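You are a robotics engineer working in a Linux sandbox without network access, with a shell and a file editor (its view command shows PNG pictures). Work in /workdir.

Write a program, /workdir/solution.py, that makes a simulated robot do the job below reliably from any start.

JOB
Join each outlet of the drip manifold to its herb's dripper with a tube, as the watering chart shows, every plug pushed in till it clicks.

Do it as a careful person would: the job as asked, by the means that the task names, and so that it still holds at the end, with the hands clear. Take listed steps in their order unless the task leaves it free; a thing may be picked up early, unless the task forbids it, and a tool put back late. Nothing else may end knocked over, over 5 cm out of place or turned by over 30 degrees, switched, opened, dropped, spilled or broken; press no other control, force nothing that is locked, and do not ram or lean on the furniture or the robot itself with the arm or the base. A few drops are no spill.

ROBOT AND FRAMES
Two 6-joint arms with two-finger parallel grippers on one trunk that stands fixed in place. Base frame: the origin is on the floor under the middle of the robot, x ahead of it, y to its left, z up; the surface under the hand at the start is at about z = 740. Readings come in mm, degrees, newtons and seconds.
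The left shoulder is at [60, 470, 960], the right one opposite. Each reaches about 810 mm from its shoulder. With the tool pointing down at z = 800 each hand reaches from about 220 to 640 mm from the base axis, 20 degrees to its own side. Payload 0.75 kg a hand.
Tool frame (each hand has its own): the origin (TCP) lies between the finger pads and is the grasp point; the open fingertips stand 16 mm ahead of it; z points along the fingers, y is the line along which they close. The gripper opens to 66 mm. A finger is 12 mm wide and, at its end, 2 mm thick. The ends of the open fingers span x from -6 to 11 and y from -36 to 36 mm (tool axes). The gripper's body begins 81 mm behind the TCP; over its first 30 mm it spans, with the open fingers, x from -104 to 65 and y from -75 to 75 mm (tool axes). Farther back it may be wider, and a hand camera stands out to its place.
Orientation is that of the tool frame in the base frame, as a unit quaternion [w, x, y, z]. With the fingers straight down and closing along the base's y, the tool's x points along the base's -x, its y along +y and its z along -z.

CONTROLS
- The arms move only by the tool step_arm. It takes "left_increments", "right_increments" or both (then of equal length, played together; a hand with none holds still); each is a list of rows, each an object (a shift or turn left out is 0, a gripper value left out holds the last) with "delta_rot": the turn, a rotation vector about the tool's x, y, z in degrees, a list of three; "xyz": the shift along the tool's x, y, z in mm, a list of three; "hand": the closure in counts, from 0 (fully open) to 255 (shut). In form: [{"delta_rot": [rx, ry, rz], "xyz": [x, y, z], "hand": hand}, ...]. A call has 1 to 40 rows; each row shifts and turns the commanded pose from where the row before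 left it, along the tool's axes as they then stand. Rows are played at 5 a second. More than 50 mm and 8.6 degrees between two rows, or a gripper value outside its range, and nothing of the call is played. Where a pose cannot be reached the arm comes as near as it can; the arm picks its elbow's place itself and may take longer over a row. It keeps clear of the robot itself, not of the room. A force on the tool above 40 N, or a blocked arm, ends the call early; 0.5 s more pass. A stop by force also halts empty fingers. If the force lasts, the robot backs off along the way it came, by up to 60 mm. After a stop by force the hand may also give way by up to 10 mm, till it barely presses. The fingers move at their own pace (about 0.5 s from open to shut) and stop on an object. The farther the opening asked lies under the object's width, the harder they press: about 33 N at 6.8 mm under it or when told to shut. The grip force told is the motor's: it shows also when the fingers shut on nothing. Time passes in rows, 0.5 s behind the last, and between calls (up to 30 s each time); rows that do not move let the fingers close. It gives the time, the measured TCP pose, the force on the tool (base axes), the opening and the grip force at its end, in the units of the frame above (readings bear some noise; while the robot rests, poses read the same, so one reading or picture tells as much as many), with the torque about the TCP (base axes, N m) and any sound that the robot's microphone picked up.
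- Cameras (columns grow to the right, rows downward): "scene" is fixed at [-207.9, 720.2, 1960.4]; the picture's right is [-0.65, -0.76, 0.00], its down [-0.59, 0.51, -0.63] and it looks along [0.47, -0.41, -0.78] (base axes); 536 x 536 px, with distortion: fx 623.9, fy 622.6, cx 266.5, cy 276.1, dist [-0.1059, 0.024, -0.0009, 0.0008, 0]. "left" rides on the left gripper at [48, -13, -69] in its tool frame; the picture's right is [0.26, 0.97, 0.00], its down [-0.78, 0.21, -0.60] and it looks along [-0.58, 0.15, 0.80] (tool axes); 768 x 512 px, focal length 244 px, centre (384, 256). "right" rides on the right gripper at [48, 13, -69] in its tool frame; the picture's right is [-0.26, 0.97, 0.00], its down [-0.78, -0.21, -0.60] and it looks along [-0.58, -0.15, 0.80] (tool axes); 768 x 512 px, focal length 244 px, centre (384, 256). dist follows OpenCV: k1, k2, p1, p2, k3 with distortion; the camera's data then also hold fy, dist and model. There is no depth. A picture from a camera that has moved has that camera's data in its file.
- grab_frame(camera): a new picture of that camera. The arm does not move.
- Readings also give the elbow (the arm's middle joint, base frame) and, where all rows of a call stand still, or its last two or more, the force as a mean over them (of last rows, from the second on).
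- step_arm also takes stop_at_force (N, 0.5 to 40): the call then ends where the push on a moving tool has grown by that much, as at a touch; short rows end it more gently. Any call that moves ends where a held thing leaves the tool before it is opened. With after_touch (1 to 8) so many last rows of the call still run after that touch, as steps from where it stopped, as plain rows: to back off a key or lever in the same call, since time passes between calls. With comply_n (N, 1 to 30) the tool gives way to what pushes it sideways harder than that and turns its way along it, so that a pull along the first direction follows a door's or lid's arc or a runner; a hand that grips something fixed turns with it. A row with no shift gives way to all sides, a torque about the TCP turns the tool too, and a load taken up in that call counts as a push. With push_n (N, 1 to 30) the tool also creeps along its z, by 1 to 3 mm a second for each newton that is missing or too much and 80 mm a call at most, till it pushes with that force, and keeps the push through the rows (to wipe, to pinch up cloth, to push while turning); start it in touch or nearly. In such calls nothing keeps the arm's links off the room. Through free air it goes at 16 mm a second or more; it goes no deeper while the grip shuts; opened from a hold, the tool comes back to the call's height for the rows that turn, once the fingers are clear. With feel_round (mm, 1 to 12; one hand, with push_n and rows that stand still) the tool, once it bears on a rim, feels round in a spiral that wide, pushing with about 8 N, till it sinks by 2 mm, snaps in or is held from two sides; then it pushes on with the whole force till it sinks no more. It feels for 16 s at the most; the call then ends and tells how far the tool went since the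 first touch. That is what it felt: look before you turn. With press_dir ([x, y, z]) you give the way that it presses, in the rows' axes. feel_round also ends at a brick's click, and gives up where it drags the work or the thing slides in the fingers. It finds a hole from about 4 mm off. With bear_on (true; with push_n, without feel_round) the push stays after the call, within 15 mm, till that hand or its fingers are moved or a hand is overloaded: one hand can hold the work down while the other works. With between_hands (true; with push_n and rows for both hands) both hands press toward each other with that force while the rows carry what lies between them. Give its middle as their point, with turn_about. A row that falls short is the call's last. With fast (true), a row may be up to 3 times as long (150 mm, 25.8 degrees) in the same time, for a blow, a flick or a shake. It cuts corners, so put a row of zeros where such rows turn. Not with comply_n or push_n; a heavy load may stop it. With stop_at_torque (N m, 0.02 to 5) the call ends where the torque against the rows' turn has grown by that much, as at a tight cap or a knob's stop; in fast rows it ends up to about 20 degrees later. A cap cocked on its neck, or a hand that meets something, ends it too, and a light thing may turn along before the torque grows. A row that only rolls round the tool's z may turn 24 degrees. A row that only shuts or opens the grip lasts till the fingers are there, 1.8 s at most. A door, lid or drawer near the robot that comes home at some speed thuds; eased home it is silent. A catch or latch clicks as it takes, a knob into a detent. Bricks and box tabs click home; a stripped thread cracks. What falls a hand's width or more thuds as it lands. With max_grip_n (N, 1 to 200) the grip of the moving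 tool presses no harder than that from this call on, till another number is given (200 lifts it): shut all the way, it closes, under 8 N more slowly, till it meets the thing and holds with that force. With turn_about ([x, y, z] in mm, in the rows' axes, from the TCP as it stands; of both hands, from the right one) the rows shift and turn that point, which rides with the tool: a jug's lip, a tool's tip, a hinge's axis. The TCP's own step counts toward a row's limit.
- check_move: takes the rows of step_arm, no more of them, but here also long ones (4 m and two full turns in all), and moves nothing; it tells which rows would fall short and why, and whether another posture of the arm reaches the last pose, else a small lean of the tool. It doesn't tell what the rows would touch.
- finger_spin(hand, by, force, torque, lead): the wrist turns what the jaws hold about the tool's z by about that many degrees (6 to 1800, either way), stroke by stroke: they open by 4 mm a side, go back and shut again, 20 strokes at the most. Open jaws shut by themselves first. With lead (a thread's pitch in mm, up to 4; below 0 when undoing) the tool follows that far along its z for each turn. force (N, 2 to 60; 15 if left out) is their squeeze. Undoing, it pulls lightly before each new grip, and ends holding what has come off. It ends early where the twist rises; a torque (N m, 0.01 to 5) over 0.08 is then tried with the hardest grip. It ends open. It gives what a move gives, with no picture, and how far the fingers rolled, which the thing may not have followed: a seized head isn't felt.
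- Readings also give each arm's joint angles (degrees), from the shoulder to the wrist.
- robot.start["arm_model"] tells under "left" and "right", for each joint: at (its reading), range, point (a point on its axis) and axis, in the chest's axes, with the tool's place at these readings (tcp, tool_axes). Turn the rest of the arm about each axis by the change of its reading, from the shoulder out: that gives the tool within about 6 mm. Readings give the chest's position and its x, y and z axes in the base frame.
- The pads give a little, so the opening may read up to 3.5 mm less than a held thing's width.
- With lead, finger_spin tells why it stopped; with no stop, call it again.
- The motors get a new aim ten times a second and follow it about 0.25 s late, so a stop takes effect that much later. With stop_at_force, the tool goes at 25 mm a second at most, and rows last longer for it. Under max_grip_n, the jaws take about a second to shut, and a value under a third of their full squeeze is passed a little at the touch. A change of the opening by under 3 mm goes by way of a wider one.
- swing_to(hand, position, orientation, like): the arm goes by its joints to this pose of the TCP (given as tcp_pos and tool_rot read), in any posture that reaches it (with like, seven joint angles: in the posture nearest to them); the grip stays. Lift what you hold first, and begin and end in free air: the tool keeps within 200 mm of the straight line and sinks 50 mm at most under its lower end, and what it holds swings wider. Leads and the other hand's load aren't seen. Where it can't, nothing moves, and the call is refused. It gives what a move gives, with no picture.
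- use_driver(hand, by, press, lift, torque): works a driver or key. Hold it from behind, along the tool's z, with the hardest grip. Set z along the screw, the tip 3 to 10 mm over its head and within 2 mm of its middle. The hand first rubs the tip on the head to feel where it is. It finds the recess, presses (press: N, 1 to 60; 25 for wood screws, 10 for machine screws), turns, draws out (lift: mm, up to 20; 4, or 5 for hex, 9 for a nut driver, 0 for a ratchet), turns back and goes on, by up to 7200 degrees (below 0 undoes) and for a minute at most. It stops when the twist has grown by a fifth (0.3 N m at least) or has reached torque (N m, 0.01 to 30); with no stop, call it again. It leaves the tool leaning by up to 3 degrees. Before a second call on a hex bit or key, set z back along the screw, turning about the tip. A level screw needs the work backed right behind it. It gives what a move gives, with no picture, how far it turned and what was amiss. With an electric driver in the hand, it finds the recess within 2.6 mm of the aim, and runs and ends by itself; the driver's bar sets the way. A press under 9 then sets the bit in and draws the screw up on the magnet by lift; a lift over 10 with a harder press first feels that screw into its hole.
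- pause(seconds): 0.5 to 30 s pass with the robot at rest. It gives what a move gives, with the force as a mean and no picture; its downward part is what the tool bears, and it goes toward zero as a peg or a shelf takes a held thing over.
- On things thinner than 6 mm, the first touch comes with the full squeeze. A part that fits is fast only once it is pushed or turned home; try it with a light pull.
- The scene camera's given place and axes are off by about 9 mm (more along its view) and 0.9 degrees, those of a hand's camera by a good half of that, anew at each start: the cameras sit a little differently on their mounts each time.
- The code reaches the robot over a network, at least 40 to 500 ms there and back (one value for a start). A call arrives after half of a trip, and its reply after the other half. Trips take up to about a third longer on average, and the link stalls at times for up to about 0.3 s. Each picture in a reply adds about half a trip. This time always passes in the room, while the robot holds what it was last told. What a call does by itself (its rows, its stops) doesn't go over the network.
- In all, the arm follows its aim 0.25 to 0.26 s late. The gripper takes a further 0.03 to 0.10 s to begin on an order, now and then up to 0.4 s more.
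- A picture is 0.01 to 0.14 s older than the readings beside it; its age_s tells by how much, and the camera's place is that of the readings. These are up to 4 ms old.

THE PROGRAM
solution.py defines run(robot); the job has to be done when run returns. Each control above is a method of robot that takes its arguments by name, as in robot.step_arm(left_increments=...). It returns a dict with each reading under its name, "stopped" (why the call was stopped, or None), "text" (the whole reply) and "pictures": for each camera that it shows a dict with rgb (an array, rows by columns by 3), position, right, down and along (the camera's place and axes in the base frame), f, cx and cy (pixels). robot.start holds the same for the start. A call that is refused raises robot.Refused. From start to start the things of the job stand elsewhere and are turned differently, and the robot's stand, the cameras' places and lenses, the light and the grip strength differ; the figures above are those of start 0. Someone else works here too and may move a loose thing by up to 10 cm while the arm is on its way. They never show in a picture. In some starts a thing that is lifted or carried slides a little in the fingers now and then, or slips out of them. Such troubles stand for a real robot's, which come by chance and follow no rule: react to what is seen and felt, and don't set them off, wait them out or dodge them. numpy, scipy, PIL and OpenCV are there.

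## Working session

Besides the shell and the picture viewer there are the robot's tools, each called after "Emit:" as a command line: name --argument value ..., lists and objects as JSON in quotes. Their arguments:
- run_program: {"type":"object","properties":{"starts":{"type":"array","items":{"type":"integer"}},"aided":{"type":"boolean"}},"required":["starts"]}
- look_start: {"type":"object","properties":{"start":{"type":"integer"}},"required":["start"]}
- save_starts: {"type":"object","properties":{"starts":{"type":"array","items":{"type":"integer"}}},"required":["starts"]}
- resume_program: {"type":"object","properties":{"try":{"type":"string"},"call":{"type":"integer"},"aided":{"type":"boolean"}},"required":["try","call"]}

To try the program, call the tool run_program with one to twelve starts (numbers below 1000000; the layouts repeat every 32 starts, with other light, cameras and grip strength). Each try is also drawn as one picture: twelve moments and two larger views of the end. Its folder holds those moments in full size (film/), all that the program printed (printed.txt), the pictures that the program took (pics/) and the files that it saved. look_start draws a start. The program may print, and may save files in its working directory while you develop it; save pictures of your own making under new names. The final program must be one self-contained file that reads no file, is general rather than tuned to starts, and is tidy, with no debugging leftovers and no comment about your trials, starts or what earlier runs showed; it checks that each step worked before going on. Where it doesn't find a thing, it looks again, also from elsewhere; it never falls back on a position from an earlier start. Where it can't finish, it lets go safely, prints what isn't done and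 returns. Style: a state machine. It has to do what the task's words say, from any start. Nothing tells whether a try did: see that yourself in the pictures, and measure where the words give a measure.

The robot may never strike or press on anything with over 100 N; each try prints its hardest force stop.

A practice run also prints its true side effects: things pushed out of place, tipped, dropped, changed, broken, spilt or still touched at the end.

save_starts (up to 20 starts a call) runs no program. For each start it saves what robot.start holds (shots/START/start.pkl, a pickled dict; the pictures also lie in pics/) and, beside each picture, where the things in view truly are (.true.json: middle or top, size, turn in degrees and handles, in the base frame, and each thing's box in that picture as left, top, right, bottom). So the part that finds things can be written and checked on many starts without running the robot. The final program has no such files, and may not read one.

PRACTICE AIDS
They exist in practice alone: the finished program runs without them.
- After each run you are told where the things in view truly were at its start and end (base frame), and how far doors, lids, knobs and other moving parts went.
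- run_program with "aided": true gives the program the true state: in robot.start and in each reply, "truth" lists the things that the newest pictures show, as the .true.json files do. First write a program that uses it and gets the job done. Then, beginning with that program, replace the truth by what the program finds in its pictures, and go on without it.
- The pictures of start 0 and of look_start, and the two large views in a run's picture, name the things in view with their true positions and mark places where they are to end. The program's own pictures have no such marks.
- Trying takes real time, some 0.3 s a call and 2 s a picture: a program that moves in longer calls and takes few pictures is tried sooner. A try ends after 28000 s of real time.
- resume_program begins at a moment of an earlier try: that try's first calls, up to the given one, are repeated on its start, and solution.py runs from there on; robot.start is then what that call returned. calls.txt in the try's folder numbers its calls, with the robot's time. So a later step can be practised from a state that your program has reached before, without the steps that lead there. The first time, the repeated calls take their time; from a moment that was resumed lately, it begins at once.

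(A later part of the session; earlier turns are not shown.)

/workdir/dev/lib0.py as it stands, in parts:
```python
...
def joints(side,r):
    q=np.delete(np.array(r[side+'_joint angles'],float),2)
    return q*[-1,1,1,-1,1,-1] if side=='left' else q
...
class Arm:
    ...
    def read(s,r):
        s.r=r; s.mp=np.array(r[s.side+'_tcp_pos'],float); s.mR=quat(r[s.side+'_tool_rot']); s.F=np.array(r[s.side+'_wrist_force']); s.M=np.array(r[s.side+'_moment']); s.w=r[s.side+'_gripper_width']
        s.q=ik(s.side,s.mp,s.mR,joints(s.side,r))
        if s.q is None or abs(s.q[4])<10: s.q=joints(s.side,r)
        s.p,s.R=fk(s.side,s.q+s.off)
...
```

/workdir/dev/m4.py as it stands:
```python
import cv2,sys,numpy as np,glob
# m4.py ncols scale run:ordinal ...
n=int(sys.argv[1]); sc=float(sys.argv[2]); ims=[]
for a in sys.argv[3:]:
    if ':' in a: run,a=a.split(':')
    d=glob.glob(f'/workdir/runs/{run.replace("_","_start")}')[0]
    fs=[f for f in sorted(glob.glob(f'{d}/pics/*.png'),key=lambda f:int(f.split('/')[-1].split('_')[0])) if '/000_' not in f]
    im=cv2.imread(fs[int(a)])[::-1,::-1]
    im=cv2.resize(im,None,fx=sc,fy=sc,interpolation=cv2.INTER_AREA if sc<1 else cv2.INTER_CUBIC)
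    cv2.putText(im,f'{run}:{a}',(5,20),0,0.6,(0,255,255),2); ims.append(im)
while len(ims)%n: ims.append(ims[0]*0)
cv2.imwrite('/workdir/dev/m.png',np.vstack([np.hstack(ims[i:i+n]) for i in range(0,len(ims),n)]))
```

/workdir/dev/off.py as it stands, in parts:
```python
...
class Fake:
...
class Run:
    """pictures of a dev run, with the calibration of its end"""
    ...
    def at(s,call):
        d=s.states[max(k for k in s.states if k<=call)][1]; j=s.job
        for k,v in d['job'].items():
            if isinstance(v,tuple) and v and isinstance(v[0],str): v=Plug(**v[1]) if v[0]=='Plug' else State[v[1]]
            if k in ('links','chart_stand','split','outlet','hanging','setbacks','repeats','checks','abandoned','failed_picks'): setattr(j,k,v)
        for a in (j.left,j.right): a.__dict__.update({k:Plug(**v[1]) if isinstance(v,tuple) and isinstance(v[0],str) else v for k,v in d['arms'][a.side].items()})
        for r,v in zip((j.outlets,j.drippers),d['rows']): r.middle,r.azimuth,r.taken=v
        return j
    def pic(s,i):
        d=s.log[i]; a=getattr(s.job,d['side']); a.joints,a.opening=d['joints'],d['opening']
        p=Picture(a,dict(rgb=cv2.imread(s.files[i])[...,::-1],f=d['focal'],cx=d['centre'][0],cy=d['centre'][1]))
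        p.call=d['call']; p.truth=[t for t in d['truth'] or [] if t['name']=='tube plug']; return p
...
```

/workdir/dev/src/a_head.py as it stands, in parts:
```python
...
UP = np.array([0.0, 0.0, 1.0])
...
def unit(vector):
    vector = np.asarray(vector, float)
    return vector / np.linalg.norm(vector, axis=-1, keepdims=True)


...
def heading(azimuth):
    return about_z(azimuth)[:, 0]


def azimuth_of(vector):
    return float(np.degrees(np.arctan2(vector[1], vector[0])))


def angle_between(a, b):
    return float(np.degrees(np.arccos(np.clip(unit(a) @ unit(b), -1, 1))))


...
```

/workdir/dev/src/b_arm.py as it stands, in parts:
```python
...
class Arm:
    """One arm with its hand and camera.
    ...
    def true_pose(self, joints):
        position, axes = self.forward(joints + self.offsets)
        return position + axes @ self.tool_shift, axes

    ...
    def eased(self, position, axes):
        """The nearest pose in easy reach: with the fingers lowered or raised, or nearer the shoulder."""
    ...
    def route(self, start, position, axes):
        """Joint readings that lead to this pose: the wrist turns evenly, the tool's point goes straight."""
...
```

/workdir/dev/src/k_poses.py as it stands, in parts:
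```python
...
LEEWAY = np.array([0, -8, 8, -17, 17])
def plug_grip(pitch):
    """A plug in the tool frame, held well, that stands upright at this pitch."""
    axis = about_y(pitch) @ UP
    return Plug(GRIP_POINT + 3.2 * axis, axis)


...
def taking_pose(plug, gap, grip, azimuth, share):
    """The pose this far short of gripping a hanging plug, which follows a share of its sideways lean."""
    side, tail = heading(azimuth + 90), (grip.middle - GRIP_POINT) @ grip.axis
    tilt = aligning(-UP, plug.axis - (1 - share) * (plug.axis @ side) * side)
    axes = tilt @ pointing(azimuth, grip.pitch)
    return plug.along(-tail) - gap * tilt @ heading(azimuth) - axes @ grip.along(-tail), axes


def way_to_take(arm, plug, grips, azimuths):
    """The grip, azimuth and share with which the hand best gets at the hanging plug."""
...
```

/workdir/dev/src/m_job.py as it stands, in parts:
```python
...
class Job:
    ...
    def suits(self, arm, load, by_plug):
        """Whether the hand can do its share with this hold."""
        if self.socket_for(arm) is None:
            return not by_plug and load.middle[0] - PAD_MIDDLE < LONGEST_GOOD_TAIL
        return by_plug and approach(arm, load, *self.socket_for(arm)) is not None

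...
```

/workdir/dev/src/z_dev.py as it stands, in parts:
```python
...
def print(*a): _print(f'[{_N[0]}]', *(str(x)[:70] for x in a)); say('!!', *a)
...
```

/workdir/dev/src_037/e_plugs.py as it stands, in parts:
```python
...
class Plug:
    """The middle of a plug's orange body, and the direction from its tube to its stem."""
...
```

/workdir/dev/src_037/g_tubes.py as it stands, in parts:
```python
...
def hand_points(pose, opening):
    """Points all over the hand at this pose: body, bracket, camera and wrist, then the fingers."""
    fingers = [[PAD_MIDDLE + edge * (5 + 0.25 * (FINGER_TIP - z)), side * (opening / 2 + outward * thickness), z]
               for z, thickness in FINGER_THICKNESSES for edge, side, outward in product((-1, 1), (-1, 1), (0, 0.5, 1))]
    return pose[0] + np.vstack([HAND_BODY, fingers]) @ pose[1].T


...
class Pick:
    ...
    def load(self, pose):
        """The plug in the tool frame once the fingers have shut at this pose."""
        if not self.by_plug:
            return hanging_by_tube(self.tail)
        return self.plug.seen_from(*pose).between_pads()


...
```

View /workdir/dev/m.png

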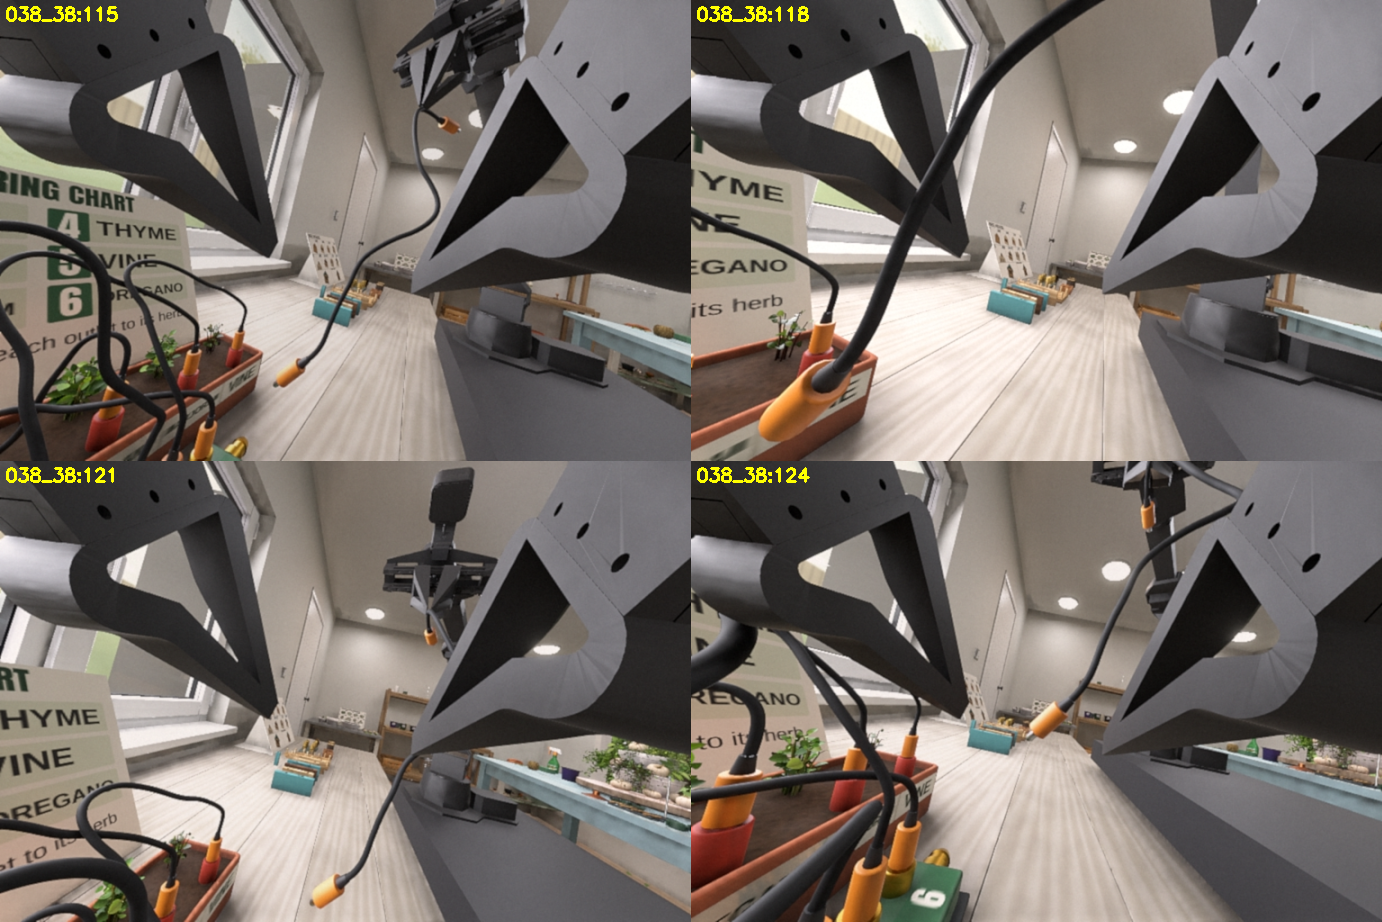

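```bash
cd /workdir/dev; sed -n 30,80p off.py; cat > t37.py <<'E'
exec(open('off.py').read())
import re
A=[];H=[]
for d in sorted(glob.glob('/workdir/runs/03[5-8]_*')):
    name=os.path.basename(d)
    try: L,S=pickle.load(open(d+'/log.pkl','rb'))
    except Exception: continue
    calls=sorted(S); rb=Fake(pickle.load(open('/workdir/shots/0/start.pkl','rb'))); arms={k:Arm(rb,k) for k in('left','right')}
    seen={}
    for i,l in enumerate(L):
        c=max(k for k in calls if k<l['call']); st,D=S[c]
        if (name,c>550)==('037_start3',True) or (name,c>453)==('038_start38',True): continue
        (om,oa,ot),(dm,da,dt)=D['rows']
        if om is None: continue
        fwd=heading(oa+90)[:2]
        if st=='CHECK':
            for t in l['truth']:
                if t['name']=='drip tube' and 'corners' in t:
                    c_=np.array(t['corners']); dep=(c_[:,:2]-om)@fwd; seen[tuple(np.round(np.array(t['centre'])/8))]=(dep.min(),c_[dep.argmin(),2],t['top_z'])
        if st=='TAKE':
            a=arms[l['side']]; a.offsets=D['arms'][l['side']]['offsets']; a.joints=l['joints']; P=hand_points(a.pose,l['opening'])
            dep=(P[:,:2]-om)@fwd
            H.append((name,i,len(ot|dt)and len(ot),len(dt)>len(ot),*[dep[P[:,2]<z].max(initial=-200) for z in (900,950,990)],a.position))
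    A+=seen.values()
A=np.array(A); print(len(A)); print(np.percentile(A,[0,1,5,20,50,80,95,100],axis=0))
for half in (False,True):
    h=[x for x in H if x[3]==half and (x[2] or half)]; print(half,len(h)); print(np.percentile(np.array([x[4:7] for x in h]),[50,80,90,95,99,100],axis=0))
    for x in sorted(h,key=lambda x:-x[6])[:12]: print(x[:3],np.array(x[4:7]).round(),x[7].round())
E
python t37.py
```

```text
    for p in P: p.place()
    return A,P,O,Dr,m
def cached(s):
    f=f'/workdir/dev/cal{s}.pkl'
    if not os.path.exists(f):
        A,P,O,Dr,m=calibrated(s)
        pickle.dump(({k:(a.offsets,a.tool_shift) for k,a in A.items()},(O.middle,O.azimuth,Dr.middle,Dr.azimuth)),open(f,'wb'))
    A,P=survey(s); c,r=pickle.load(open(f,'rb'))
    for k in A: A[k].offsets,A[k].tool_shift=c[k]
    for p in P: p.place()
    O=outlet_row(); Dr=dripper_row(); O.middle,O.azimuth,Dr.middle,Dr.azimuth=r
    return A,P,O,Dr
GOOD=(0,2,3,4,5,6,7,10,11)
class Run:
    """pictures of a dev run, with the calibration of its end"""
    def __init__(s,name):
        s.dir=glob.glob(f'/workdir/runs/{name}')[0]; s.log,s.states=pickle.load(open(s.dir+'/log.pkl','rb'))
        s.files=[f for f in sorted(glob.glob(s.dir+'/pics/*.png'),key=lambda f:int(f.split('/')[-1].split('_')[0])) if '/000_' not in f]
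        s.files=s.files[len(s.files)-len(s.log):]
        s.job=Job(Fake(pickle.load(open('/workdir/shots/0/start.pkl','rb')))); s.at(10**6)
    def at(s,call):
        d=s.states[max(k for k in s.states if k<=call)][1]; j=s.job
        for k,v in d['job'].items():
            if isinstance(v,tuple) and v and isinstance(v[0],str): v=Plug(**v[1]) if v[0]=='Plug' else State[v[1]]
            if k in ('links','chart_stand','split','outlet','hanging','setbacks','repeats','checks','abandoned','failed_picks'): setattr(j,k,v)
        for a in (j.left,j.right): a.__dict__.update({k:Plug(**v[1]) if isinstance(v,tuple) and isinstance(v[0],str) else v for k,v in d['arms'][a.side].items()})
        for r,v in zip((j.outlets,j.drippers),d['rows']): r.middle,r.azimuth,r.taken=v
        return j
    def pic(s,i):
        d=s.log[i]; a=getattr(s.job,d['side']); a.joints,a.opening=d['joints'],d['opening']
        p=Picture(a,dict(rgb=cv2.imread(s.files[i])[...,::-1],f=d['focal'],cx=d['centre'][0],cy=d['centre'][1]))
        p.call=d['call']; p.truth=[t for t in d['truth'] or [] if t['name']=='tube plug']; return p
def draw(p,plug,sc=4,h=55):
    o=body_outline(plug,p); c=np.round(o.mean(0)).astype(int); c=np.clip(c,h,p.size-h)
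    im=cv2.resize(p.rgb[c[1]-h:c[1]+h,c[0]-h:c[0]+h],None,fx=sc,fy=sc,interpolation=cv2.INTER_CUBIC)
    for q in (o-c+h+.5)*sc-.5: cv2.circle(im,tuple(np.round(q).astype(int).tolist()),1,(0,255,255),-1)
    return im[::-1,::-1]
126
[[-39.49 819.   881.  ]
 [-35.4  819.   883.25]
 [-25.61 819.   894.75]
 [ -8.15 819.   955.  ]
 [ -3.05 820.   971.5 ]
 [  1.08 866.   979.  ]
 [  6.25 939.   986.  ]
 [ 11.98 973.   995.  ]]
False 1476
[[-200.   -178.49  -73.59]
 [-200.    -62.69  -21.51]
 [-125.58  -34.17   12.42]
 [ -77.03   -9.55   33.72]
 [ -13.64   42.68   80.21]
 [  45.77   89.91  111.71]]
('037_start3', 74, 2) [-200.   83.  112.] [386. -65. 939.]
('037_start11', 48, 2) [-200. -200.  109.] [381. -98. 982.]
('037_start4', 35, 1) [-200.   63.  108.] [406. -65. 944.]
('037_start8', 36, 1) [-200.   62.  103.] [392. -73. 945.]
('037_start10', 34, 1) [-200. -200.  102.] [385. -94. 985.]
('037_start10', 33, 1) [-200. -200.  102.] [385. -94. 985.]
('037_start10', 32, 1) [-200. -200.  102.] [384. -94. 985.]
('037_start6', 130, 5) [46. 90. 99.] [391.  75. 898.]
('037_start11', 50, 2) [-200. -200.   97.] [382. -98. 983.]
('037_start11', 49, 2) [-200. -200.   97.] [381. -98. 983.]
('037_start11', 51, 2) [-200.   58.   91.] [374. -17. 970.]
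('037_start11', 53, 2) [-200.   71.   85.] [363.  10. 967.]
True 405
[[-60.88 -26.42 -22.  ]
 [-23.78  -5.94  -5.29]
 [-11.62   3.09   3.65]
 [  0.6    8.37   9.49]
 [ 11.52  25.71  26.19]
 [ 17.92  29.59  29.59]]
('037_start23', 143, 4) [-19.  30.  30.] [373. 183. 919.]
('037_start23', 145, 4) [-23.  29.  29.] [378. 157. 921.]
('037_start23', 144, 4) [-23.  29.  29.] [377. 157. 921.]
('038_start55', 101, 4) [-24.  26.  26.] [376. 154. 918.]
('038_start55', 100, 4) [-24.  26.  26.] [376. 154. 918.]
('038_start55', 99, 4) [18. 25. 26.] [371. 182. 913.]
('038_start55', 121, 5) [-27.  23.  24.] [366. 193. 910.]
('038_start55', 119, 5) [-12.  23.  24.] [361. 220. 909.]
('038_start55', 120, 5) [-27.  23.  24.] [365. 193. 910.]
('037_start23', 162, 5) [16. 22. 23.] [357. 225. 909.]
('037_start23', 164, 5) [10. 18. 19.] [359. 199. 908.]
('037_start23', 163, 5) [10. 18. 19.] [358. 199. 908.]
```

```bash
cd /workdir/dev; cat > t38.py <<'E'
exec(open('off.py').read())
np.set_printoptions(precision=0)
R=Run('038_start38'); job=R.at(442); p=R.pic(124); a=job.left; a.aim=a.joints.copy()
print(a.joints,a.position)
plug=Plug(np.array([366.3,-9,898]),unit([53,-33,-78]))
grips=[plug_grip(x) for x in (68,62,56,50)]; grips=[g for g in grips if job.suits(a,g,True)]
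way=way_to_take(a,plug,grips,-(80+LEEWAY)); print(way[0].pitch,way[1:])
om,oa=job.outlets.middle,job.outlets.azimuth; fwd=heading(oa+90)[:2]
j=a.joints
for gap in (80,25):
    pose=a.eased(*taking_pose(plug,gap,*way))
    for j in a.route(j,*pose):
        P=hand_points(a.true_pose(j),66); dep=(P[:,:2]-om)@fwd; x=a.true_pose(j)
        print(gap,j,x[0],round(azimuth_of(x[1][:,2])),round(angle_between(x[1][:,2],-UP)),'depth',round(dep[P[:,2]<985].max()),'low',round(P[:,2].min()))
E
python t38.py; grep -h "^[0-9]* t=" ../runs/03[78]_*/out.txt | awk '{print $3}' | grep -c "[lr]40"
```

```text
[-37.  24. 105. -76.  46. 118.] [377.  67. 909.]
68.0 [np.int64(-88), 1]
80 [-37.  26. 106. -80.  49.  95.] [376.  67. 906.] -97 60 depth 44 low 869
80 [-36.  27. 107. -85.  51.  72.] [375.  68. 903.] -97 64 depth 58 low 858
80 [-35.  28. 108. -89.  54.  48.] [374.  68. 901.] -97 67 depth 73 low 849
80 [-35.  30. 109. -94.  56.  25.] [374.  69. 898.] -96 70 depth 72 low 842
80 [-35.  31. 110. -98.  58.   1.] [373.  69. 895.] -96 73 depth 52 low 821
80 [ -34.   33.  111. -103.   61.  -22.] [372.  70. 892.] -94 77 depth 37 low 802
80 [ -34.   34.  112. -107.   63.  -45.] [372.  70. 889.] -93 80 depth 34 low 794
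80 [ -35.   35.  114. -112.   66.  -69.] [371.  70. 886.] -91 82 depth 27 low 799
80 [ -35.   37.  115. -116.   68.  -92.] [370.  71. 883.] -89 85 depth 15 low 807
80 [ -36.   38.  116. -121.   71. -115.] [370.  71. 880.] -87 87 depth 8 low 803
80 [ -37.   39.  117. -125.   73. -139.] [369.  72. 877.] -85 90 depth 7 low 796
80 [ -38.   41.  118. -129.   76. -162.] [368.  72. 875.] -82 92 depth 11 low 798
25 [ -44.   40.  113. -135.   69. -165.] [364.  21. 894.] -82 92 depth 4 low 817
4
```

```bash
cd /workdir/dev; cat > t39.py <<'E'
exec(open('off.py').read())
import collections
np.set_printoptions(precision=0)
J=collections.defaultdict(list); M=[]
for d in sorted(glob.glob('/workdir/runs/03[5-8]_*')):
    name=os.path.basename(d)
    try: L,S=pickle.load(open(d+'/log.pkl','rb'))
    except Exception: continue
    calls=sorted(S); prev=None
    for i,l in enumerate(L):
        c=max(k for k in calls if k<l['call']); st,D=S[c]
        if (name,c>560)==('037_start3',True) or (name,c>453)==('038_start38',True): continue
        (om,oa,ot),(dm,da,dt)=D['rows']; half=len(dt)>len(ot)
        if st in('TAKE','INSERT','FETCH'):
            J[st,half,l['side']].append(l['joints'])
            if st=='TAKE' and prev and prev[0]==c: M.append((np.abs(l['joints']-prev[1])[[3,5]],name,i,half,l['side'],prev[1][3:],l['joints'][3:]))
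            prev=c,l['joints']
for k in sorted(J): print(k,len(J[k]),*[np.percentile(np.array(J[k])[:,n],[0,1,10,50,90,99,100]) for n in (3,4,5)])
print(len(M))
for m in sorted(M,key=lambda m:-m[0].max())[:30]: print(*m)
E
python t39.py
```

```text
('FETCH', False, 'left') 479 [-32. -24. -12.  -2.   6.  19.  46.] [ 18.  29.  61.  75. 100. 103. 105.] [-72. -58. -26.   5.  21.  65. 141.]
('FETCH', False, 'right') 243 [-73. -64.  -5.  -0.   2.   4.   5.] [16. 22. 44. 68. 78. 83. 87.] [-34.  -8.   4.  21.  60.  91. 111.]
('INSERT', False, 'left') 152 [-104. -102.  -94.  -88.  -78.  -71.  -44.] [22. 22. 26. 35. 44. 49. 52.] [ 76.  92. 105. 117. 122. 125. 126.]
('INSERT', False, 'right') 415 [ 23.  30.  44.  76. 104. 139. 140.] [14. 15. 16. 21. 30. 35. 37.] [-149. -148. -121.  -88.  -53.  -35.  -28.]
('INSERT', True, 'left') 419 [ 36.  37.  42.  63.  91. 110. 111.] [26. 30. 37. 49. 64. 72. 75.] [-154. -151. -131. -102.  -80.  -74.  -73.]
('TAKE', False, 'left') 782 [-143. -136. -108.  -62.  111.  129.  143.] [15. 17. 26. 34. 76. 82. 82.] [-164. -154. -137.   89.  127.  149.  158.]
('TAKE', False, 'right') 1202 [-142. -137. -113.   62.  121.  144.  145.] [ 14.  17.  26.  34.  68.  80. 103.] [-165. -157. -139.  -97.  139.  160.  163.]
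('TAKE', True, 'left') 405 [-135. -125. -110.  -97.  -79.  -52.  -40.] [ 14.  23.  36.  51.  66.  96. 113.] [-158.   63.  119.  134.  151.  163.  167.]
2039
[  2. 299.] 038_start43 152 True left [-110.   44.  150.] [-111.  113. -149.]
[245. 293.] 035_start25 54 False right [-125.   18.  129.] [ 120.   68. -164.]
[235. 281.] 035_start25 123 False right [-127.   21.  133.] [ 108.   55. -148.]
[235. 281.] 038_start43 32 False right [  98.   29. -118.] [-137.   54.  163.]
[231. 281.] 038_start38 37 False right [ 105.   26. -128.] [-126.   44.  153.]
[226. 279.] 038_start43 66 False right [ 115.   30. -135.] [-111.   33.  144.]
[233. 278.] 035_start25 132 False right [  95.   32. -125.] [-138.   49.  153.]
[232. 276.] 035_start4 79 False right [-87.  35. 117.] [ 145.   37. -159.]
[227. 276.] 038_start34 54 False right [  96.   31. -117.] [-131.   43.  158.]
[229. 275.] 036_start0 21 False right [  93.   31. -115.] [-137.   55.  161.]
[227. 273.] 035_start26 93 False right [  94.   31. -114.] [-134.   47.  159.]
[224. 271.] 038_start43 21 False right [  91.   31. -111.] [-133.   45.  160.]
[230. 271.] 035_start13 39 False right [-122.   17.  129.] [ 108.   57. -142.]
[215. 271.] 038_start35 111 False left [-101.   25.  117.] [ 115.   29. -154.]
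[217. 270.] 035_start26 35 False right [ 105.   30. -124.] [-112.   36.  146.]
[224. 270.] 038_start30 73 False right [  93.   34. -114.] [-131.   44.  156.]
[226. 270.] 038_start30 48 False right [  92.   34. -113.] [-134.   50.  157.]
[224. 270.] 037_start3 130 False left [-92.  28. 110.] [ 132.   51. -160.]
[217. 269.] 035_start26 56 False right [ 107.   29. -126.] [-110.   35.  144.]
[223. 269.] 038_start43 48 False right [  90.   31. -110.] [-132.   44.  159.]
[221. 269.] 038_start37 53 False right [  83.   29. -111.] [-138.   41.  158.]
[221. 268.] 038_start39 21 False right [  91.   30. -112.] [-130.   41.  157.]
[215. 268.] 037_start8 21 False right [ 103.   30. -123.] [-112.   31.  145.]
[225. 268.] 035_start4 142 False right [-82.  37. 112.] [ 143.   45. -156.]
[216. 267.] 035_start26 42 False right [ 105.   29. -124.] [-111.   35.  143.]
[226. 267.] 035_start26 102 False right [-114.   19.  129.] [ 112.   54. -138.]
[215. 267.] 037_start23 70 False right [ 106.   33. -136.] [-109.   30.  131.]
[220. 267.] 037_start14 55 False right [  98.   26. -119.] [-121.   42.  148.]
[214. 267.] 038_start55 37 False right [ 100.   31. -128.] [-114.   32.  139.]
[219. 266.] 038_start46 52 False right [ 102.   25. -122.] [-117.   41.  144.]
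```

```bash
cd /workdir/dev; awk '/== INSERT call 54[0-9]|== TAKE call 53/{p=1} p' ../runs/038_start43/out.txt | head -135 | cut -c1-200 | sed 's/stopped in row.*//'
```

```text
== TAKE call 535 outlet 1 real 1745
536 t=820 l1 [481 348 887] F=[-1  0 -1] w=65.6
537 t=822 l6 [291 297 951] F=[ 3  0 -1] w=65.6
538 PIC 147 left (362, 203, 926, 46)
    plugs_in_air [333.3 175.8 866.7] [ 44 -57 -69] q=0.56; [327.6 202.5 873.5] [ 71   0 -71] q=0.47; [371.9 188.  923.7] [ 58   7 -81] q=0.50; [372.9 186.6 923.6] [ 66  11 -74] q=0.50 exp [331. 190. 9
539 t=825 l5 [306 238 869] F=[-2  2  2] w=65.6
540 PIC 148 left (362, 203, 926, 46)
    plugs_in_air  exp [333.3 175.8 866.7] [ 32 -41 -86] q=1.00
541 t=827
542 PIC 149 left (362, 203, 925, 46)
    plugs_in_air  exp [333.3 175.8 866.7] [ 32 -41 -86] q=1.00
543 t=829
!! TAKE: the hanging plug is not seen
== RECOVER call 543 outlet 1 real 1782
544 t=830
545 t=831 l1 [307 238 869] F=[-1  1  2] w=65.6
546 t=836 l19 [ 337  348 1026] F=[-3  2 -3] w=65.6
== PRESENT call 546 outlet 1 real 1805
547 t=839 r13 [332 194 966] F=[0 0 2] w=3.8
== TAKE call 547 outlet 1 real 1819
548 t=840 l1 [ 338  348 1027] F=[-2  1 -1] w=65.6
549 t=844 l14 [292 295 951] F=[1 0 2] w=65.6
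550 PIC 150 left (362, 202, 918, 48)
    plugs_in_air [328.1 189.5 873.3] [ 45 -65 -61] q=0.50; [357.4 215.7 915.6] [ 39  20 -90] q=0.50; [327.1 203.6 874.6] [ 71  -8 -70] q=0.47; [356.5 216.6 915.9] [ 38  17 -91] q=0.47 exp [331. 190. 9
551 t=846 l4 [303 249 881] F=[-3  2  2] w=65.6
552 PIC 151 left (362, 202, 917, 48)
    plugs_in_air [364.1 202.7 915.9] [ 73 -56 -38] q=0.75; [316.2 232.7 854.9] [ 77 -22 -60] q=0.50 exp [328.1 189.5 873.3] [ 33 -48 -81] q=1.00
553 t=855 l40 [366 260 862] F=[-2  0  3] w=65.6
554 t=858 l15 [366 226 897] F=[ 2  0 -4] w=65.6
555 PIC 152 left (361, 202, 915, 48)
    plugs_in_air [363.  203.1 914.6] [ 68 -54 -50] q=0.86; [363.1 203.3 914.4] [ 67 -56 -48] q=0.83; [363.1 203.5 914.2] [ 67 -56 -48] q=0.83 exp [364.1 202.7 915.9] [ 73 -56 -38] q=0.75
    merged [363.1 202.9 915.1] [ 68 -57 -46] q=1.00
556 t=860 l1 [365 226 898] F=[ 2  0 -4] w=43.6
557 t=861 l3 [358 210 914] F=[ 2  1 -4] w=43.6
558 PIC 153 left (361, 202, 914, 48)
    plugs_in_air [362.5 200.8 916.5] [ 66 -34 -67] q=0.92; [362.6 201.  916.3] [ 67 -38 -63] q=0.89; [362.5 200.7 916.8] [ 65 -33 -68] q=0.89 exp [363.1 202.9 915.1] [ 68 -57 -46] q=1.00
    merged [362.9 202.3 915.3] [ 68 -49 -54] q=1.00
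559 t=862 l2 [358 209 916] F=[ 2 -1 -4] w=43.6
560 PIC 154 left (361, 202, 914, 48)
    plugs_in_air [362.8 202.1 915.1] [ 68 -39 -63] q=1.00; [362.8 202.1 915.1] [ 68 -39 -63] q=0.97; [362.8 202.1 915.1] [ 68 -39 -63] q=0.97 exp [362.7 201.6 915.9] [ 68 -49 -54] q=1.00
    merged [363.  202.6 915. ] [ 69 -51 -52] q=1.00
561 t=864 l1 [357 209 915] F=[ 2 -1  0] w=12.8
562 PIC 155 left (361, 203, 914, 43)
    plug_in_hand [2.6 0.2 7.7] pitch 71 q=0.67 exp [ 2.8 -0.   6.4] pitch 62 q=1.00
563 t=865 r1 [329 195 959] F=[-1 -1  1] w=35.9
564 t=870 r22 [ 336 -249 1031] F=[3 2 1] w=35.9
== CARRY call 564 outlet 1 real 1892
565 t=879 l40 [383 153 886] F=[ 4 -3  1] w=12.7
566 t=880 l3 [384 150 883] F=[ 5 -1  1] w=12.7
== INSERT call 566 outlet 1 real 1926
567 PIC 156 left (386, 151, 875, 38)
    plug_in_hand [1.3 0.8 9.8] pitch 70 q=0.67 exp [2.6 0.2 7.7] pitch 71 q=0.67
    follow_row [404.   85.9] -97.9
568 t=882 l5 [393 136 845] F=[3 1 3] w=12.7
569 PIC 157 left
    plug_in_hand [ 0.2  1.2 11.4] pitch 79 q=0.69 exp [1.3 0.8 9.8] pitch 70 q=0.67
!! INSERT: the plug does not get to its outlet as it sits in the left hand
== RECOVER call 569 outlet 1 real 1940
570 t=884
571 t=885 r1 [ 335 -250 1031] F=[2 1 0] w=35.9
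== PRESENT call 571 outlet 1 real 1950
572 t=892 l30 [321 195 910] F=[1 0 2] w=12.7
== TAKE call 572 outlet 1 real 1981
573 t=897 r22 [330 111 932] F=[-4 -4  2] w=35.9
574 t=898 r1 [331 111 932] F=[ 0 -1  1] w=43.9
575 t=900 r5 [331 167 954] F=[-4 -5  2] w=43.9
576 t=901 r1 [331 168 955] F=[-4 -4  2] w=10.3
577 t=902 r1 [331 168 955] F=[ 0 -1  2] w=44.2
578 t=903 r1 [326 177 954] F=[-3 -6  2] w=44.2
579 t=905 r1 [328 178 954] F=[-3 -6  2] w=6.6
580 t=906 r1 [328 177 954] F=[ 0 -1  0] w=44.4
581 t=907 r2 [328 159 949] F=[ 5  6 -3] w=44.4
582 t=908 r1 [328 158 949] F=[2 4 0] w=8.8
!! TAKE: the fingers have not shut on the tube
== RECOVER call 582 outlet 1 real 2060
583 t=910
584 t=911 r1 [328 158 949] F=[ 3  5 -3] w=26.6
585 t=917 r25 [ 339 -252 1031] F=[3 2 1] w=26.6
== PRESENT call 585 outlet 1 real 2088
586 t=919 l8 [328 202 903] F=[-3  1  3] w=12.7
== TAKE call 586 outlet 1 real 2095
587 t=924 r19 [325 132 952] F=[-2 -4  1] w=26.6
588 t=925 r1 [326 133 952] F=[ 0  1 -1] w=43.7
589 t=927 r5 [335 190 952] F=[-3 -6  2] w=43.7
590 t=928 r1 [335 191 953] F=[-2 -6  2] w=7.6
591 t=930 r1 [335 191 953] F=[1 1 0] w=43.6
592 t=930 r1 [333 201 951] F=[-4 -6  2] w=43.6
593 t=932 r1 [334 202 952] F=[-2 -4  2] w=6.0
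594 t=933 r1 [335 202 954] F=[1 2 0] w=43.9
595 t=934 r2 [332 183 952] F=[ 3  6 -2] w=43.9
596 t=935 r1 [332 182 952] F=[3 5 0] w=8.8
!! TAKE: the fingers have not shut on the tube
== RECOVER call 596 outlet 1 real 2139
597 t=937
598 t=938 r1 [332 182 951] F=[ 2  3 -2] w=26.6
599 t=943 r22 [ 336 -249 1033] F=[4 2 1] w=26.6
== PRESENT call 599 outlet 1 real 2152
600 t=946 l11 [325 199 908] F=[0 0 1] w=12.7 heard: pop
== TAKE call 600 outlet 1 real 2158
601 t=952 r24 [337 108 919] F=[-2 -4  3] w=26.6
602 t=953 r1 [337 109 918] F=[-1 -1  0] w=43.6
603 t=955 r5 [350 159 944] F=[-2 -7  1] w=43.7
604 t=956 r1 [341 164 943] F=[-3 -8  1] w=8.6
605 t=958 r1 [347 162 943] F=[ 1 -2  1] w=44.4
606 t=960 r2 [350 168 947] F=[ -1 -12   1] w=44.4
607 t=961 r1 [339 173 948] F=[ -3 -13   2] w=7.4
608 t=962 r1 [340 173 948] F=[ 0 -9  1] w=44.5
609 t=963 r2 [325 162 943] F=[ 6  3 -5] w=44.5
610 t=964 r1 [327 160 945] F=[6 4 1] w=7.8
!! TAKE: the fingers have not shut on the tube
== RECOVER call 610 outlet 1 real 2216
611 t=966
612 t=967 r1 [326 160 945] F=[ 4  0 -4] w=26.6
613 t=973 r27 [ 329 -241 1034] F=[3 2 2] w=26.6
== LET_GO call 613 outlet 1 real 2239
614 t=974 r1 [ 330 -242 1034] F=[3 3 2] w=26.6
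615 t=978 l19 [302 129 814] F=[-3  3  1] w=12.7
616 t=980 l1 [301 128 813] F=[ 0 -1  0] w=29.6
617 t=980 l1 [301 128 813] F=[1 0 1] w=29.6
618 t=984 l16 [ 336  349 1031] F=[ 3 -1  2] w=29.8
619 t=985 r1 [ 329 -242 1033] F=[2 1 1] w=26.6
== UNPLUG call 619 outlet 1 real 2265
620 t=986 l1 [ 336  350 1030] F=[ 2 -2  2] w=35.8
621 t=992 l26 [509 293 844] F=[-3  1  2] w=35.8
622 PIC 158 left
    plugs_in_air  exp [532.5 255.4 831. ] [   0    0 -100] q=1.00
623 t=994
624 PIC 159 left
    plugs_in_air  exp [532.5 255.4 831. ] [   0    0 -100] q=1.00
625 t=996
!! UNPLUG: the hanging plug is not seen
== RECOVER call 625 outlet 1 real 2277
626 t=998
627 t=999 l1 [510 293 845] F=[-1  0  1] w=35.8
628 t=1003 l17 [ 339  348 1032] F=[ 4 -1  2] w=35.8
```

```bash
cd /workdir/dev; awk '/== TAKE call 27[0-9]/{p=1} /== CARRY call (3[7-9]|4)/{p=0} p' ../runs/038_start30/out.txt | grep -v "^[0-9]* t=[0-9]*$" | grep -v "w=65" | head -90 | cut -c1-260
```

```text
== TAKE call 277 outlet 4 real 949
278 t=436 r1 [ 327 -250 1028] F=[-1  0 -1] w=66.0
279 t=439 r14 [ 329 -103 1020] F=[1 0 3] w=66.0
280 PIC 89 right (290, 105, 1157, 74) (273, 95, 1157, 68)
    plugs_in_air [ 291.5  -58.9 1078.1] [  5 -86 -51] q=0.58 exp [343.    7.8 975. ] [   0    0 -100] q=1.00
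281 PIC 90 right (290, 105, 1157, 74) (273, 95, 1157, 68)
    plugs_in_air [ 292.8  -59.7 1078.3] [  0 -85 -53] q=0.69; [ 291.9  -60.3 1076.9] [  3 -86 -50] q=0.64 exp [ 291.5  -58.9 1078.1] [  5 -86 -51] q=0.58
283 PIC 91 right (290, 105, 1157, 74) (273, 94, 1157, 68)
    plugs_in_air [ 292.4  -65.  1076.9] [  2 -89 -45] q=0.69; [ 293.9  -98.7 1055.8] [ 11 -90 -43] q=0.56 exp [ 291.5  -58.9 1078.1] [  5 -86 -51] q=0.58
284 t=444 r5 [ 278 -126 1092] F=[ 1 -1 -2] w=66.0
285 PIC 92 right (290, 104, 1157, 74) (273, 94, 1157, 68)
    plugs_in_air  exp [ 292.4  -65.  1076.9] [  2 -68 -73] q=1.00
287 PIC 93 right (290, 104, 1157, 74) (273, 94, 1157, 68)
    plugs_in_air  exp [ 292.4  -65.  1076.9] [  2 -68 -73] q=1.00
!! TAKE: the hanging plug is not seen
== RECOVER call 288 outlet 4 real 976
290 t=450 r1 [ 277 -126 1094] F=[ 1  0 -1] w=66.0
291 t=454 r14 [ 330 -248 1025] F=[-2 -3 -2] w=66.0
== PRESENT call 291 outlet 4 real 984
292 t=456 l6 [ 331  231 1191] F=[ 2 -2  2] w=4.0
293 t=458 l6 [ 308   69 1180] F=[-2  3 -3] w=4.0
MEET (75, 0, 96, 80) 1
== TAKE call 293 outlet 4 real 989
294 t=459 r1 [ 330 -248 1025] F=[-2 -2 -1] w=66.0
295 t=462 r16 [ 342 -111 1031] F=[1 0 2] w=66.0
296 PIC 94 right (304, 102, 1153, 54) (286, 96, 1153, 48)
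    plugs_in_air  exp [327.1   1.2 975. ] [   0    0 -100] q=1.00
297 t=464 r2 [ 295 -113 1063] F=[3 2 1] w=66.0
298 PIC 95 right (304, 102, 1153, 54) (286, 96, 1153, 48)
    plugs_in_air  exp [327.1   1.2 975. ] [   0    0 -100] q=1.00
299 t=466 r3 [ 382 -108 1074] F=[-3 -2 -2] w=66.0
300 PIC 96 right (304, 102, 1153, 54) (286, 96, 1153, 48)
    plugs_in_air  exp [327.1   1.2 975. ] [   0    0 -100] q=1.00
301 t=468 r3 [ 347 -137  985] F=[ 3  3 -2] w=66.0
302 PIC 97 right (304, 101, 1153, 54) (286, 96, 1154, 48)
    plugs_in_air [ 320.5  -80.4 1054.8] [  8 -81 -58] q=0.61 exp [327.1   1.2 975. ] [   0    0 -100] q=1.00
303 PIC 98 right (304, 101, 1153, 54) (286, 96, 1154, 48)
    plugs_in_air [ 321.4  -87.1 1052.3] [ 14 -84 -52] q=0.75; [ 321.3  -84.8 1054.1] [ 11 -83 -54] q=0.67; [ 322.5  -95.4 1047. ] [ 16 -91 -38] q=0.53 exp [ 320.5  -80.4 1054.8] [  8 -81 -58] q=0.61
305 PIC 99 right (304, 101, 1153, 54) (286, 95, 1154, 48)
    plugs_in_air [ 321.5  -86.5 1053.2] [ 11 -84 -54] q=0.67; [ 323.5 -100.7 1044.2] [ 10 -82 -56] q=0.67; [ 318.9  -69.1 1062.9] [  8 -84 -54] q=0.44 exp [ 320.5  -80.4 1054.8] [  8 -81 -58] q=0.61
306 t=472 r4 [ 326 -149 1071] F=[ 1  0 -1] w=66.0
307 PIC 100 right (304, 101, 1154, 54) (286, 95, 1154, 48)
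    plugs_in_air  exp [ 321.5  -86.5 1053.2] [  8 -63 -78] q=1.00
309 PIC 101 right (304, 101, 1154, 54) (286, 95, 1154, 48)
    plugs_in_air  exp [ 321.5  -86.5 1053.2] [  8 -63 -78] q=1.00
!! TAKE: the hanging plug is not seen
== RECOVER call 310 outlet 4 real 1028
312 t=478 r1 [ 327 -149 1073] F=[ 1  1 -2] w=66.0
313 t=483 r19 [ 332 -247 1027] F=[1 2 3] w=66.0
== PRESENT call 313 outlet 4 real 1040
314 t=485 l6 [ 332  225 1191] F=[ 2 -2  2] w=3.8
315 t=487 l6 [ 309   67 1179] F=[-4  3 -3] w=4.0
MEET (75, 0, 80, 45) 2
== TAKE call 315 outlet 4 real 1048
316 t=488 r1 [ 332 -248 1026] F=[ 1 -1  0] w=66.0
317 t=491 r14 [ 310 -110 1026] F=[1 0 2] w=66.0
318 PIC 102 right (305, 97, 1150, 49) (287, 95, 1155, 54)
    plugs_in_air  exp [327.1   1.2 975. ] [   0    0 -100] q=1.00
319 t=493 r2 [ 263 -101 1057] F=[ 3  2 -1] w=66.0
320 PIC 103 right (306, 97, 1150, 49) (287, 95, 1155, 54)
    plugs_in_air  exp [327.1   1.2 975. ] [   0    0 -100] q=1.00
321 t=495 r3 [ 353 -120 1071] F=[-4 -3 -1] w=66.0
322 PIC 104 right (306, 97, 1150, 49) (287, 95, 1155, 54)
    plugs_in_air  exp [327.1   1.2 975. ] [   0    0 -100] q=1.00
323 t=496 r4 [ 307 -135  981] F=[1 0 1] w=66.0
324 PIC 105 right (306, 97, 1150, 49) (287, 95, 1155, 54)
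    plugs_in_air [ 286.7  -75.4 1055.5] [  0 -84 -54] q=0.67 exp [327.1   1.2 975. ] [   0    0 -100] q=1.00
325 PIC 106 right (306, 96, 1150, 49) (287, 95, 1155, 54)
    plugs_in_air [ 286.6  -79.8 1053.7] [ -9 -83 -55] q=0.58; [ 287.   -68.2 1060. ] [  2 -82 -58] q=0.56; [ 300.3  -36.1 1078.1] [ -9 -83 -54] q=0.72; [ 283.9 -120.  1029.6] [ -4 -88 -48] q=0.50 exp [ 286.7  -75.4 1055.5] [  0 -84 -54] q=0.67
327 PIC 107 right (306, 96, 1150, 48) (287, 95, 1156, 55)
    plugs_in_air [ 284.6  -86.8 1049.2] [ -4 -84 -54] q=0.72; [ 287.8  -61.1 1064. ] [  2 -83 -55] q=0.58; [ 298.4  -44.6 1072.2] [ -8 -86 -51] q=0.64; [ 284.1 -107.1 1037.8] [ -2 -89 -46] q=0.61 exp [ 286.7  -75.4 1055.5] [  0 -84 -54] q=0.67
328 t=501 r5 [ 270 -147 1064] F=[ 2  0 -3] w=66.0
329 PIC 108 right (305, 96, 1150, 48) (287, 95, 1156, 55)
    plugs_in_air  exp [ 284.6  -86.8 1049.2] [ -3 -63 -78] q=1.00
331 PIC 109 right (305, 96, 1150, 48) (287, 95, 1156, 55)
    plugs_in_air [ 272.1  -70.  1104.1] [ -8 -93 -37] q=0.50 exp [ 284.6  -86.8 1049.2] [ -3 -63 -78] q=1.00
332 t=508 r20 [ 249  -72 1118] F=[0 1 1] w=66.0
333 PIC 110 right (305, 95, 1150, 47) (287, 95, 1156, 55)
    plugs_in_air  exp [ 272.1  -70.  1104.1] [ -8 -93 -37] q=0.50
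335 PIC 111 right (305, 95, 1150, 47) (287, 95, 1156, 55)
    plugs_in_air  exp [ 272.1  -70.  1104.1] [ -8 -93 -37] q=0.50
!! TAKE: the hanging plug is not seen
== RECOVER call 336 outlet 4 real 1111
338 t=515 r1 [ 250  -72 1117] F=[1 0 2] w=66.0
339 t=518 r11 [ 329 -250 1029] F=[4 2 2] w=66.0
== PRESENT call 339 outlet 4 real 1120
340 t=519 l6 [ 332  227 1192] F=[ 1 -2  2] w=3.6
341 t=522 l8 [ 302   65 1173] F=[-3  2 -2] w=3.8
MEET (90, 15, 80, 40) 3
== TAKE call 341 outlet 4 real 1129
```

```bash
cd /workdir/dev; awk '/== FETCH call 2[56]/{p=1} /== TAKE call 27/{p=0} p' ../runs/038_start30/out.txt | cut -c1-220 | tail -22; python m4.py 2 0.9 038_30:87 038_30:88 038_30:89 038_30:97
```

```text
265 t=415 l3 [484 424 996] F=[-3  0  0] w=66.0
266 PIC 86 left
    plugs_on_table [445.4 563.5 747.4] [-69  72  10] q=0.92
    best_pick [445.4 563.5 747.4] [-69  72  10] q=0.92 -> [511.5 494.7 733.7] tail 96.0 open 24.0 cost 4.4 z [   0.    0. -100.]
267 t=418 l6 [480 528 842] F=[-6  0  0] w=66.0
268 PIC 87 left
    plugs_on_table [444.9 562.6 751.2] [-68  73   4] q=0.94; [433.8 546.4 748.7] [-93  36   1] q=0.78
    best_pick [444.9 562.6 751.2] [-68  73   4] q=0.94 -> [474.7 530.3 745.2] tail 44.0 open 24.0 cost 8.3 z [   0.    0. -100.]
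269 t=420 l6 [472 525 784] F=[ 6  0 -3] w=66.0
270 PIC 88 left
    plugs_on_table [444.2 563.8 749.5] [-68  72  13] q=0.94; [433.3 546.8 747.5] [-93  37   0] q=0.89
    best_pick [444.2 563.8 749.5] [-68  72  13] q=0.94 -> [476.9 529.2 739.4] tail 48.0 open 24.0 cost 4.9 z [   0.    0. -100.]
271 t=422 l1 [472 526 785] F=[ 3  0 -1] w=24.0
272 t=423 l2 [472 525 770] F=[ 1 -1  2] w=24.0
    settle [-0.5  0.9  1. ]
273 t=424 l5 [471 526 757] F=[-12   0  15] w=23.2
274 t=425 l1 [470 525 757] F=[-2  0  5] w=23.6
275 t=426 l1 [471 525 758] F=[0 1 0] w=4.0
276 t=431 l17 [ 314  536 1160] F=[ 1  0 -3] w=4.0
== PRESENT call 276 outlet 4 real 943
277 t=435 l17 [ 308   63 1180] F=[-3  6 -5] w=4.0
MEET (60, -20, 80, 35) 0
```

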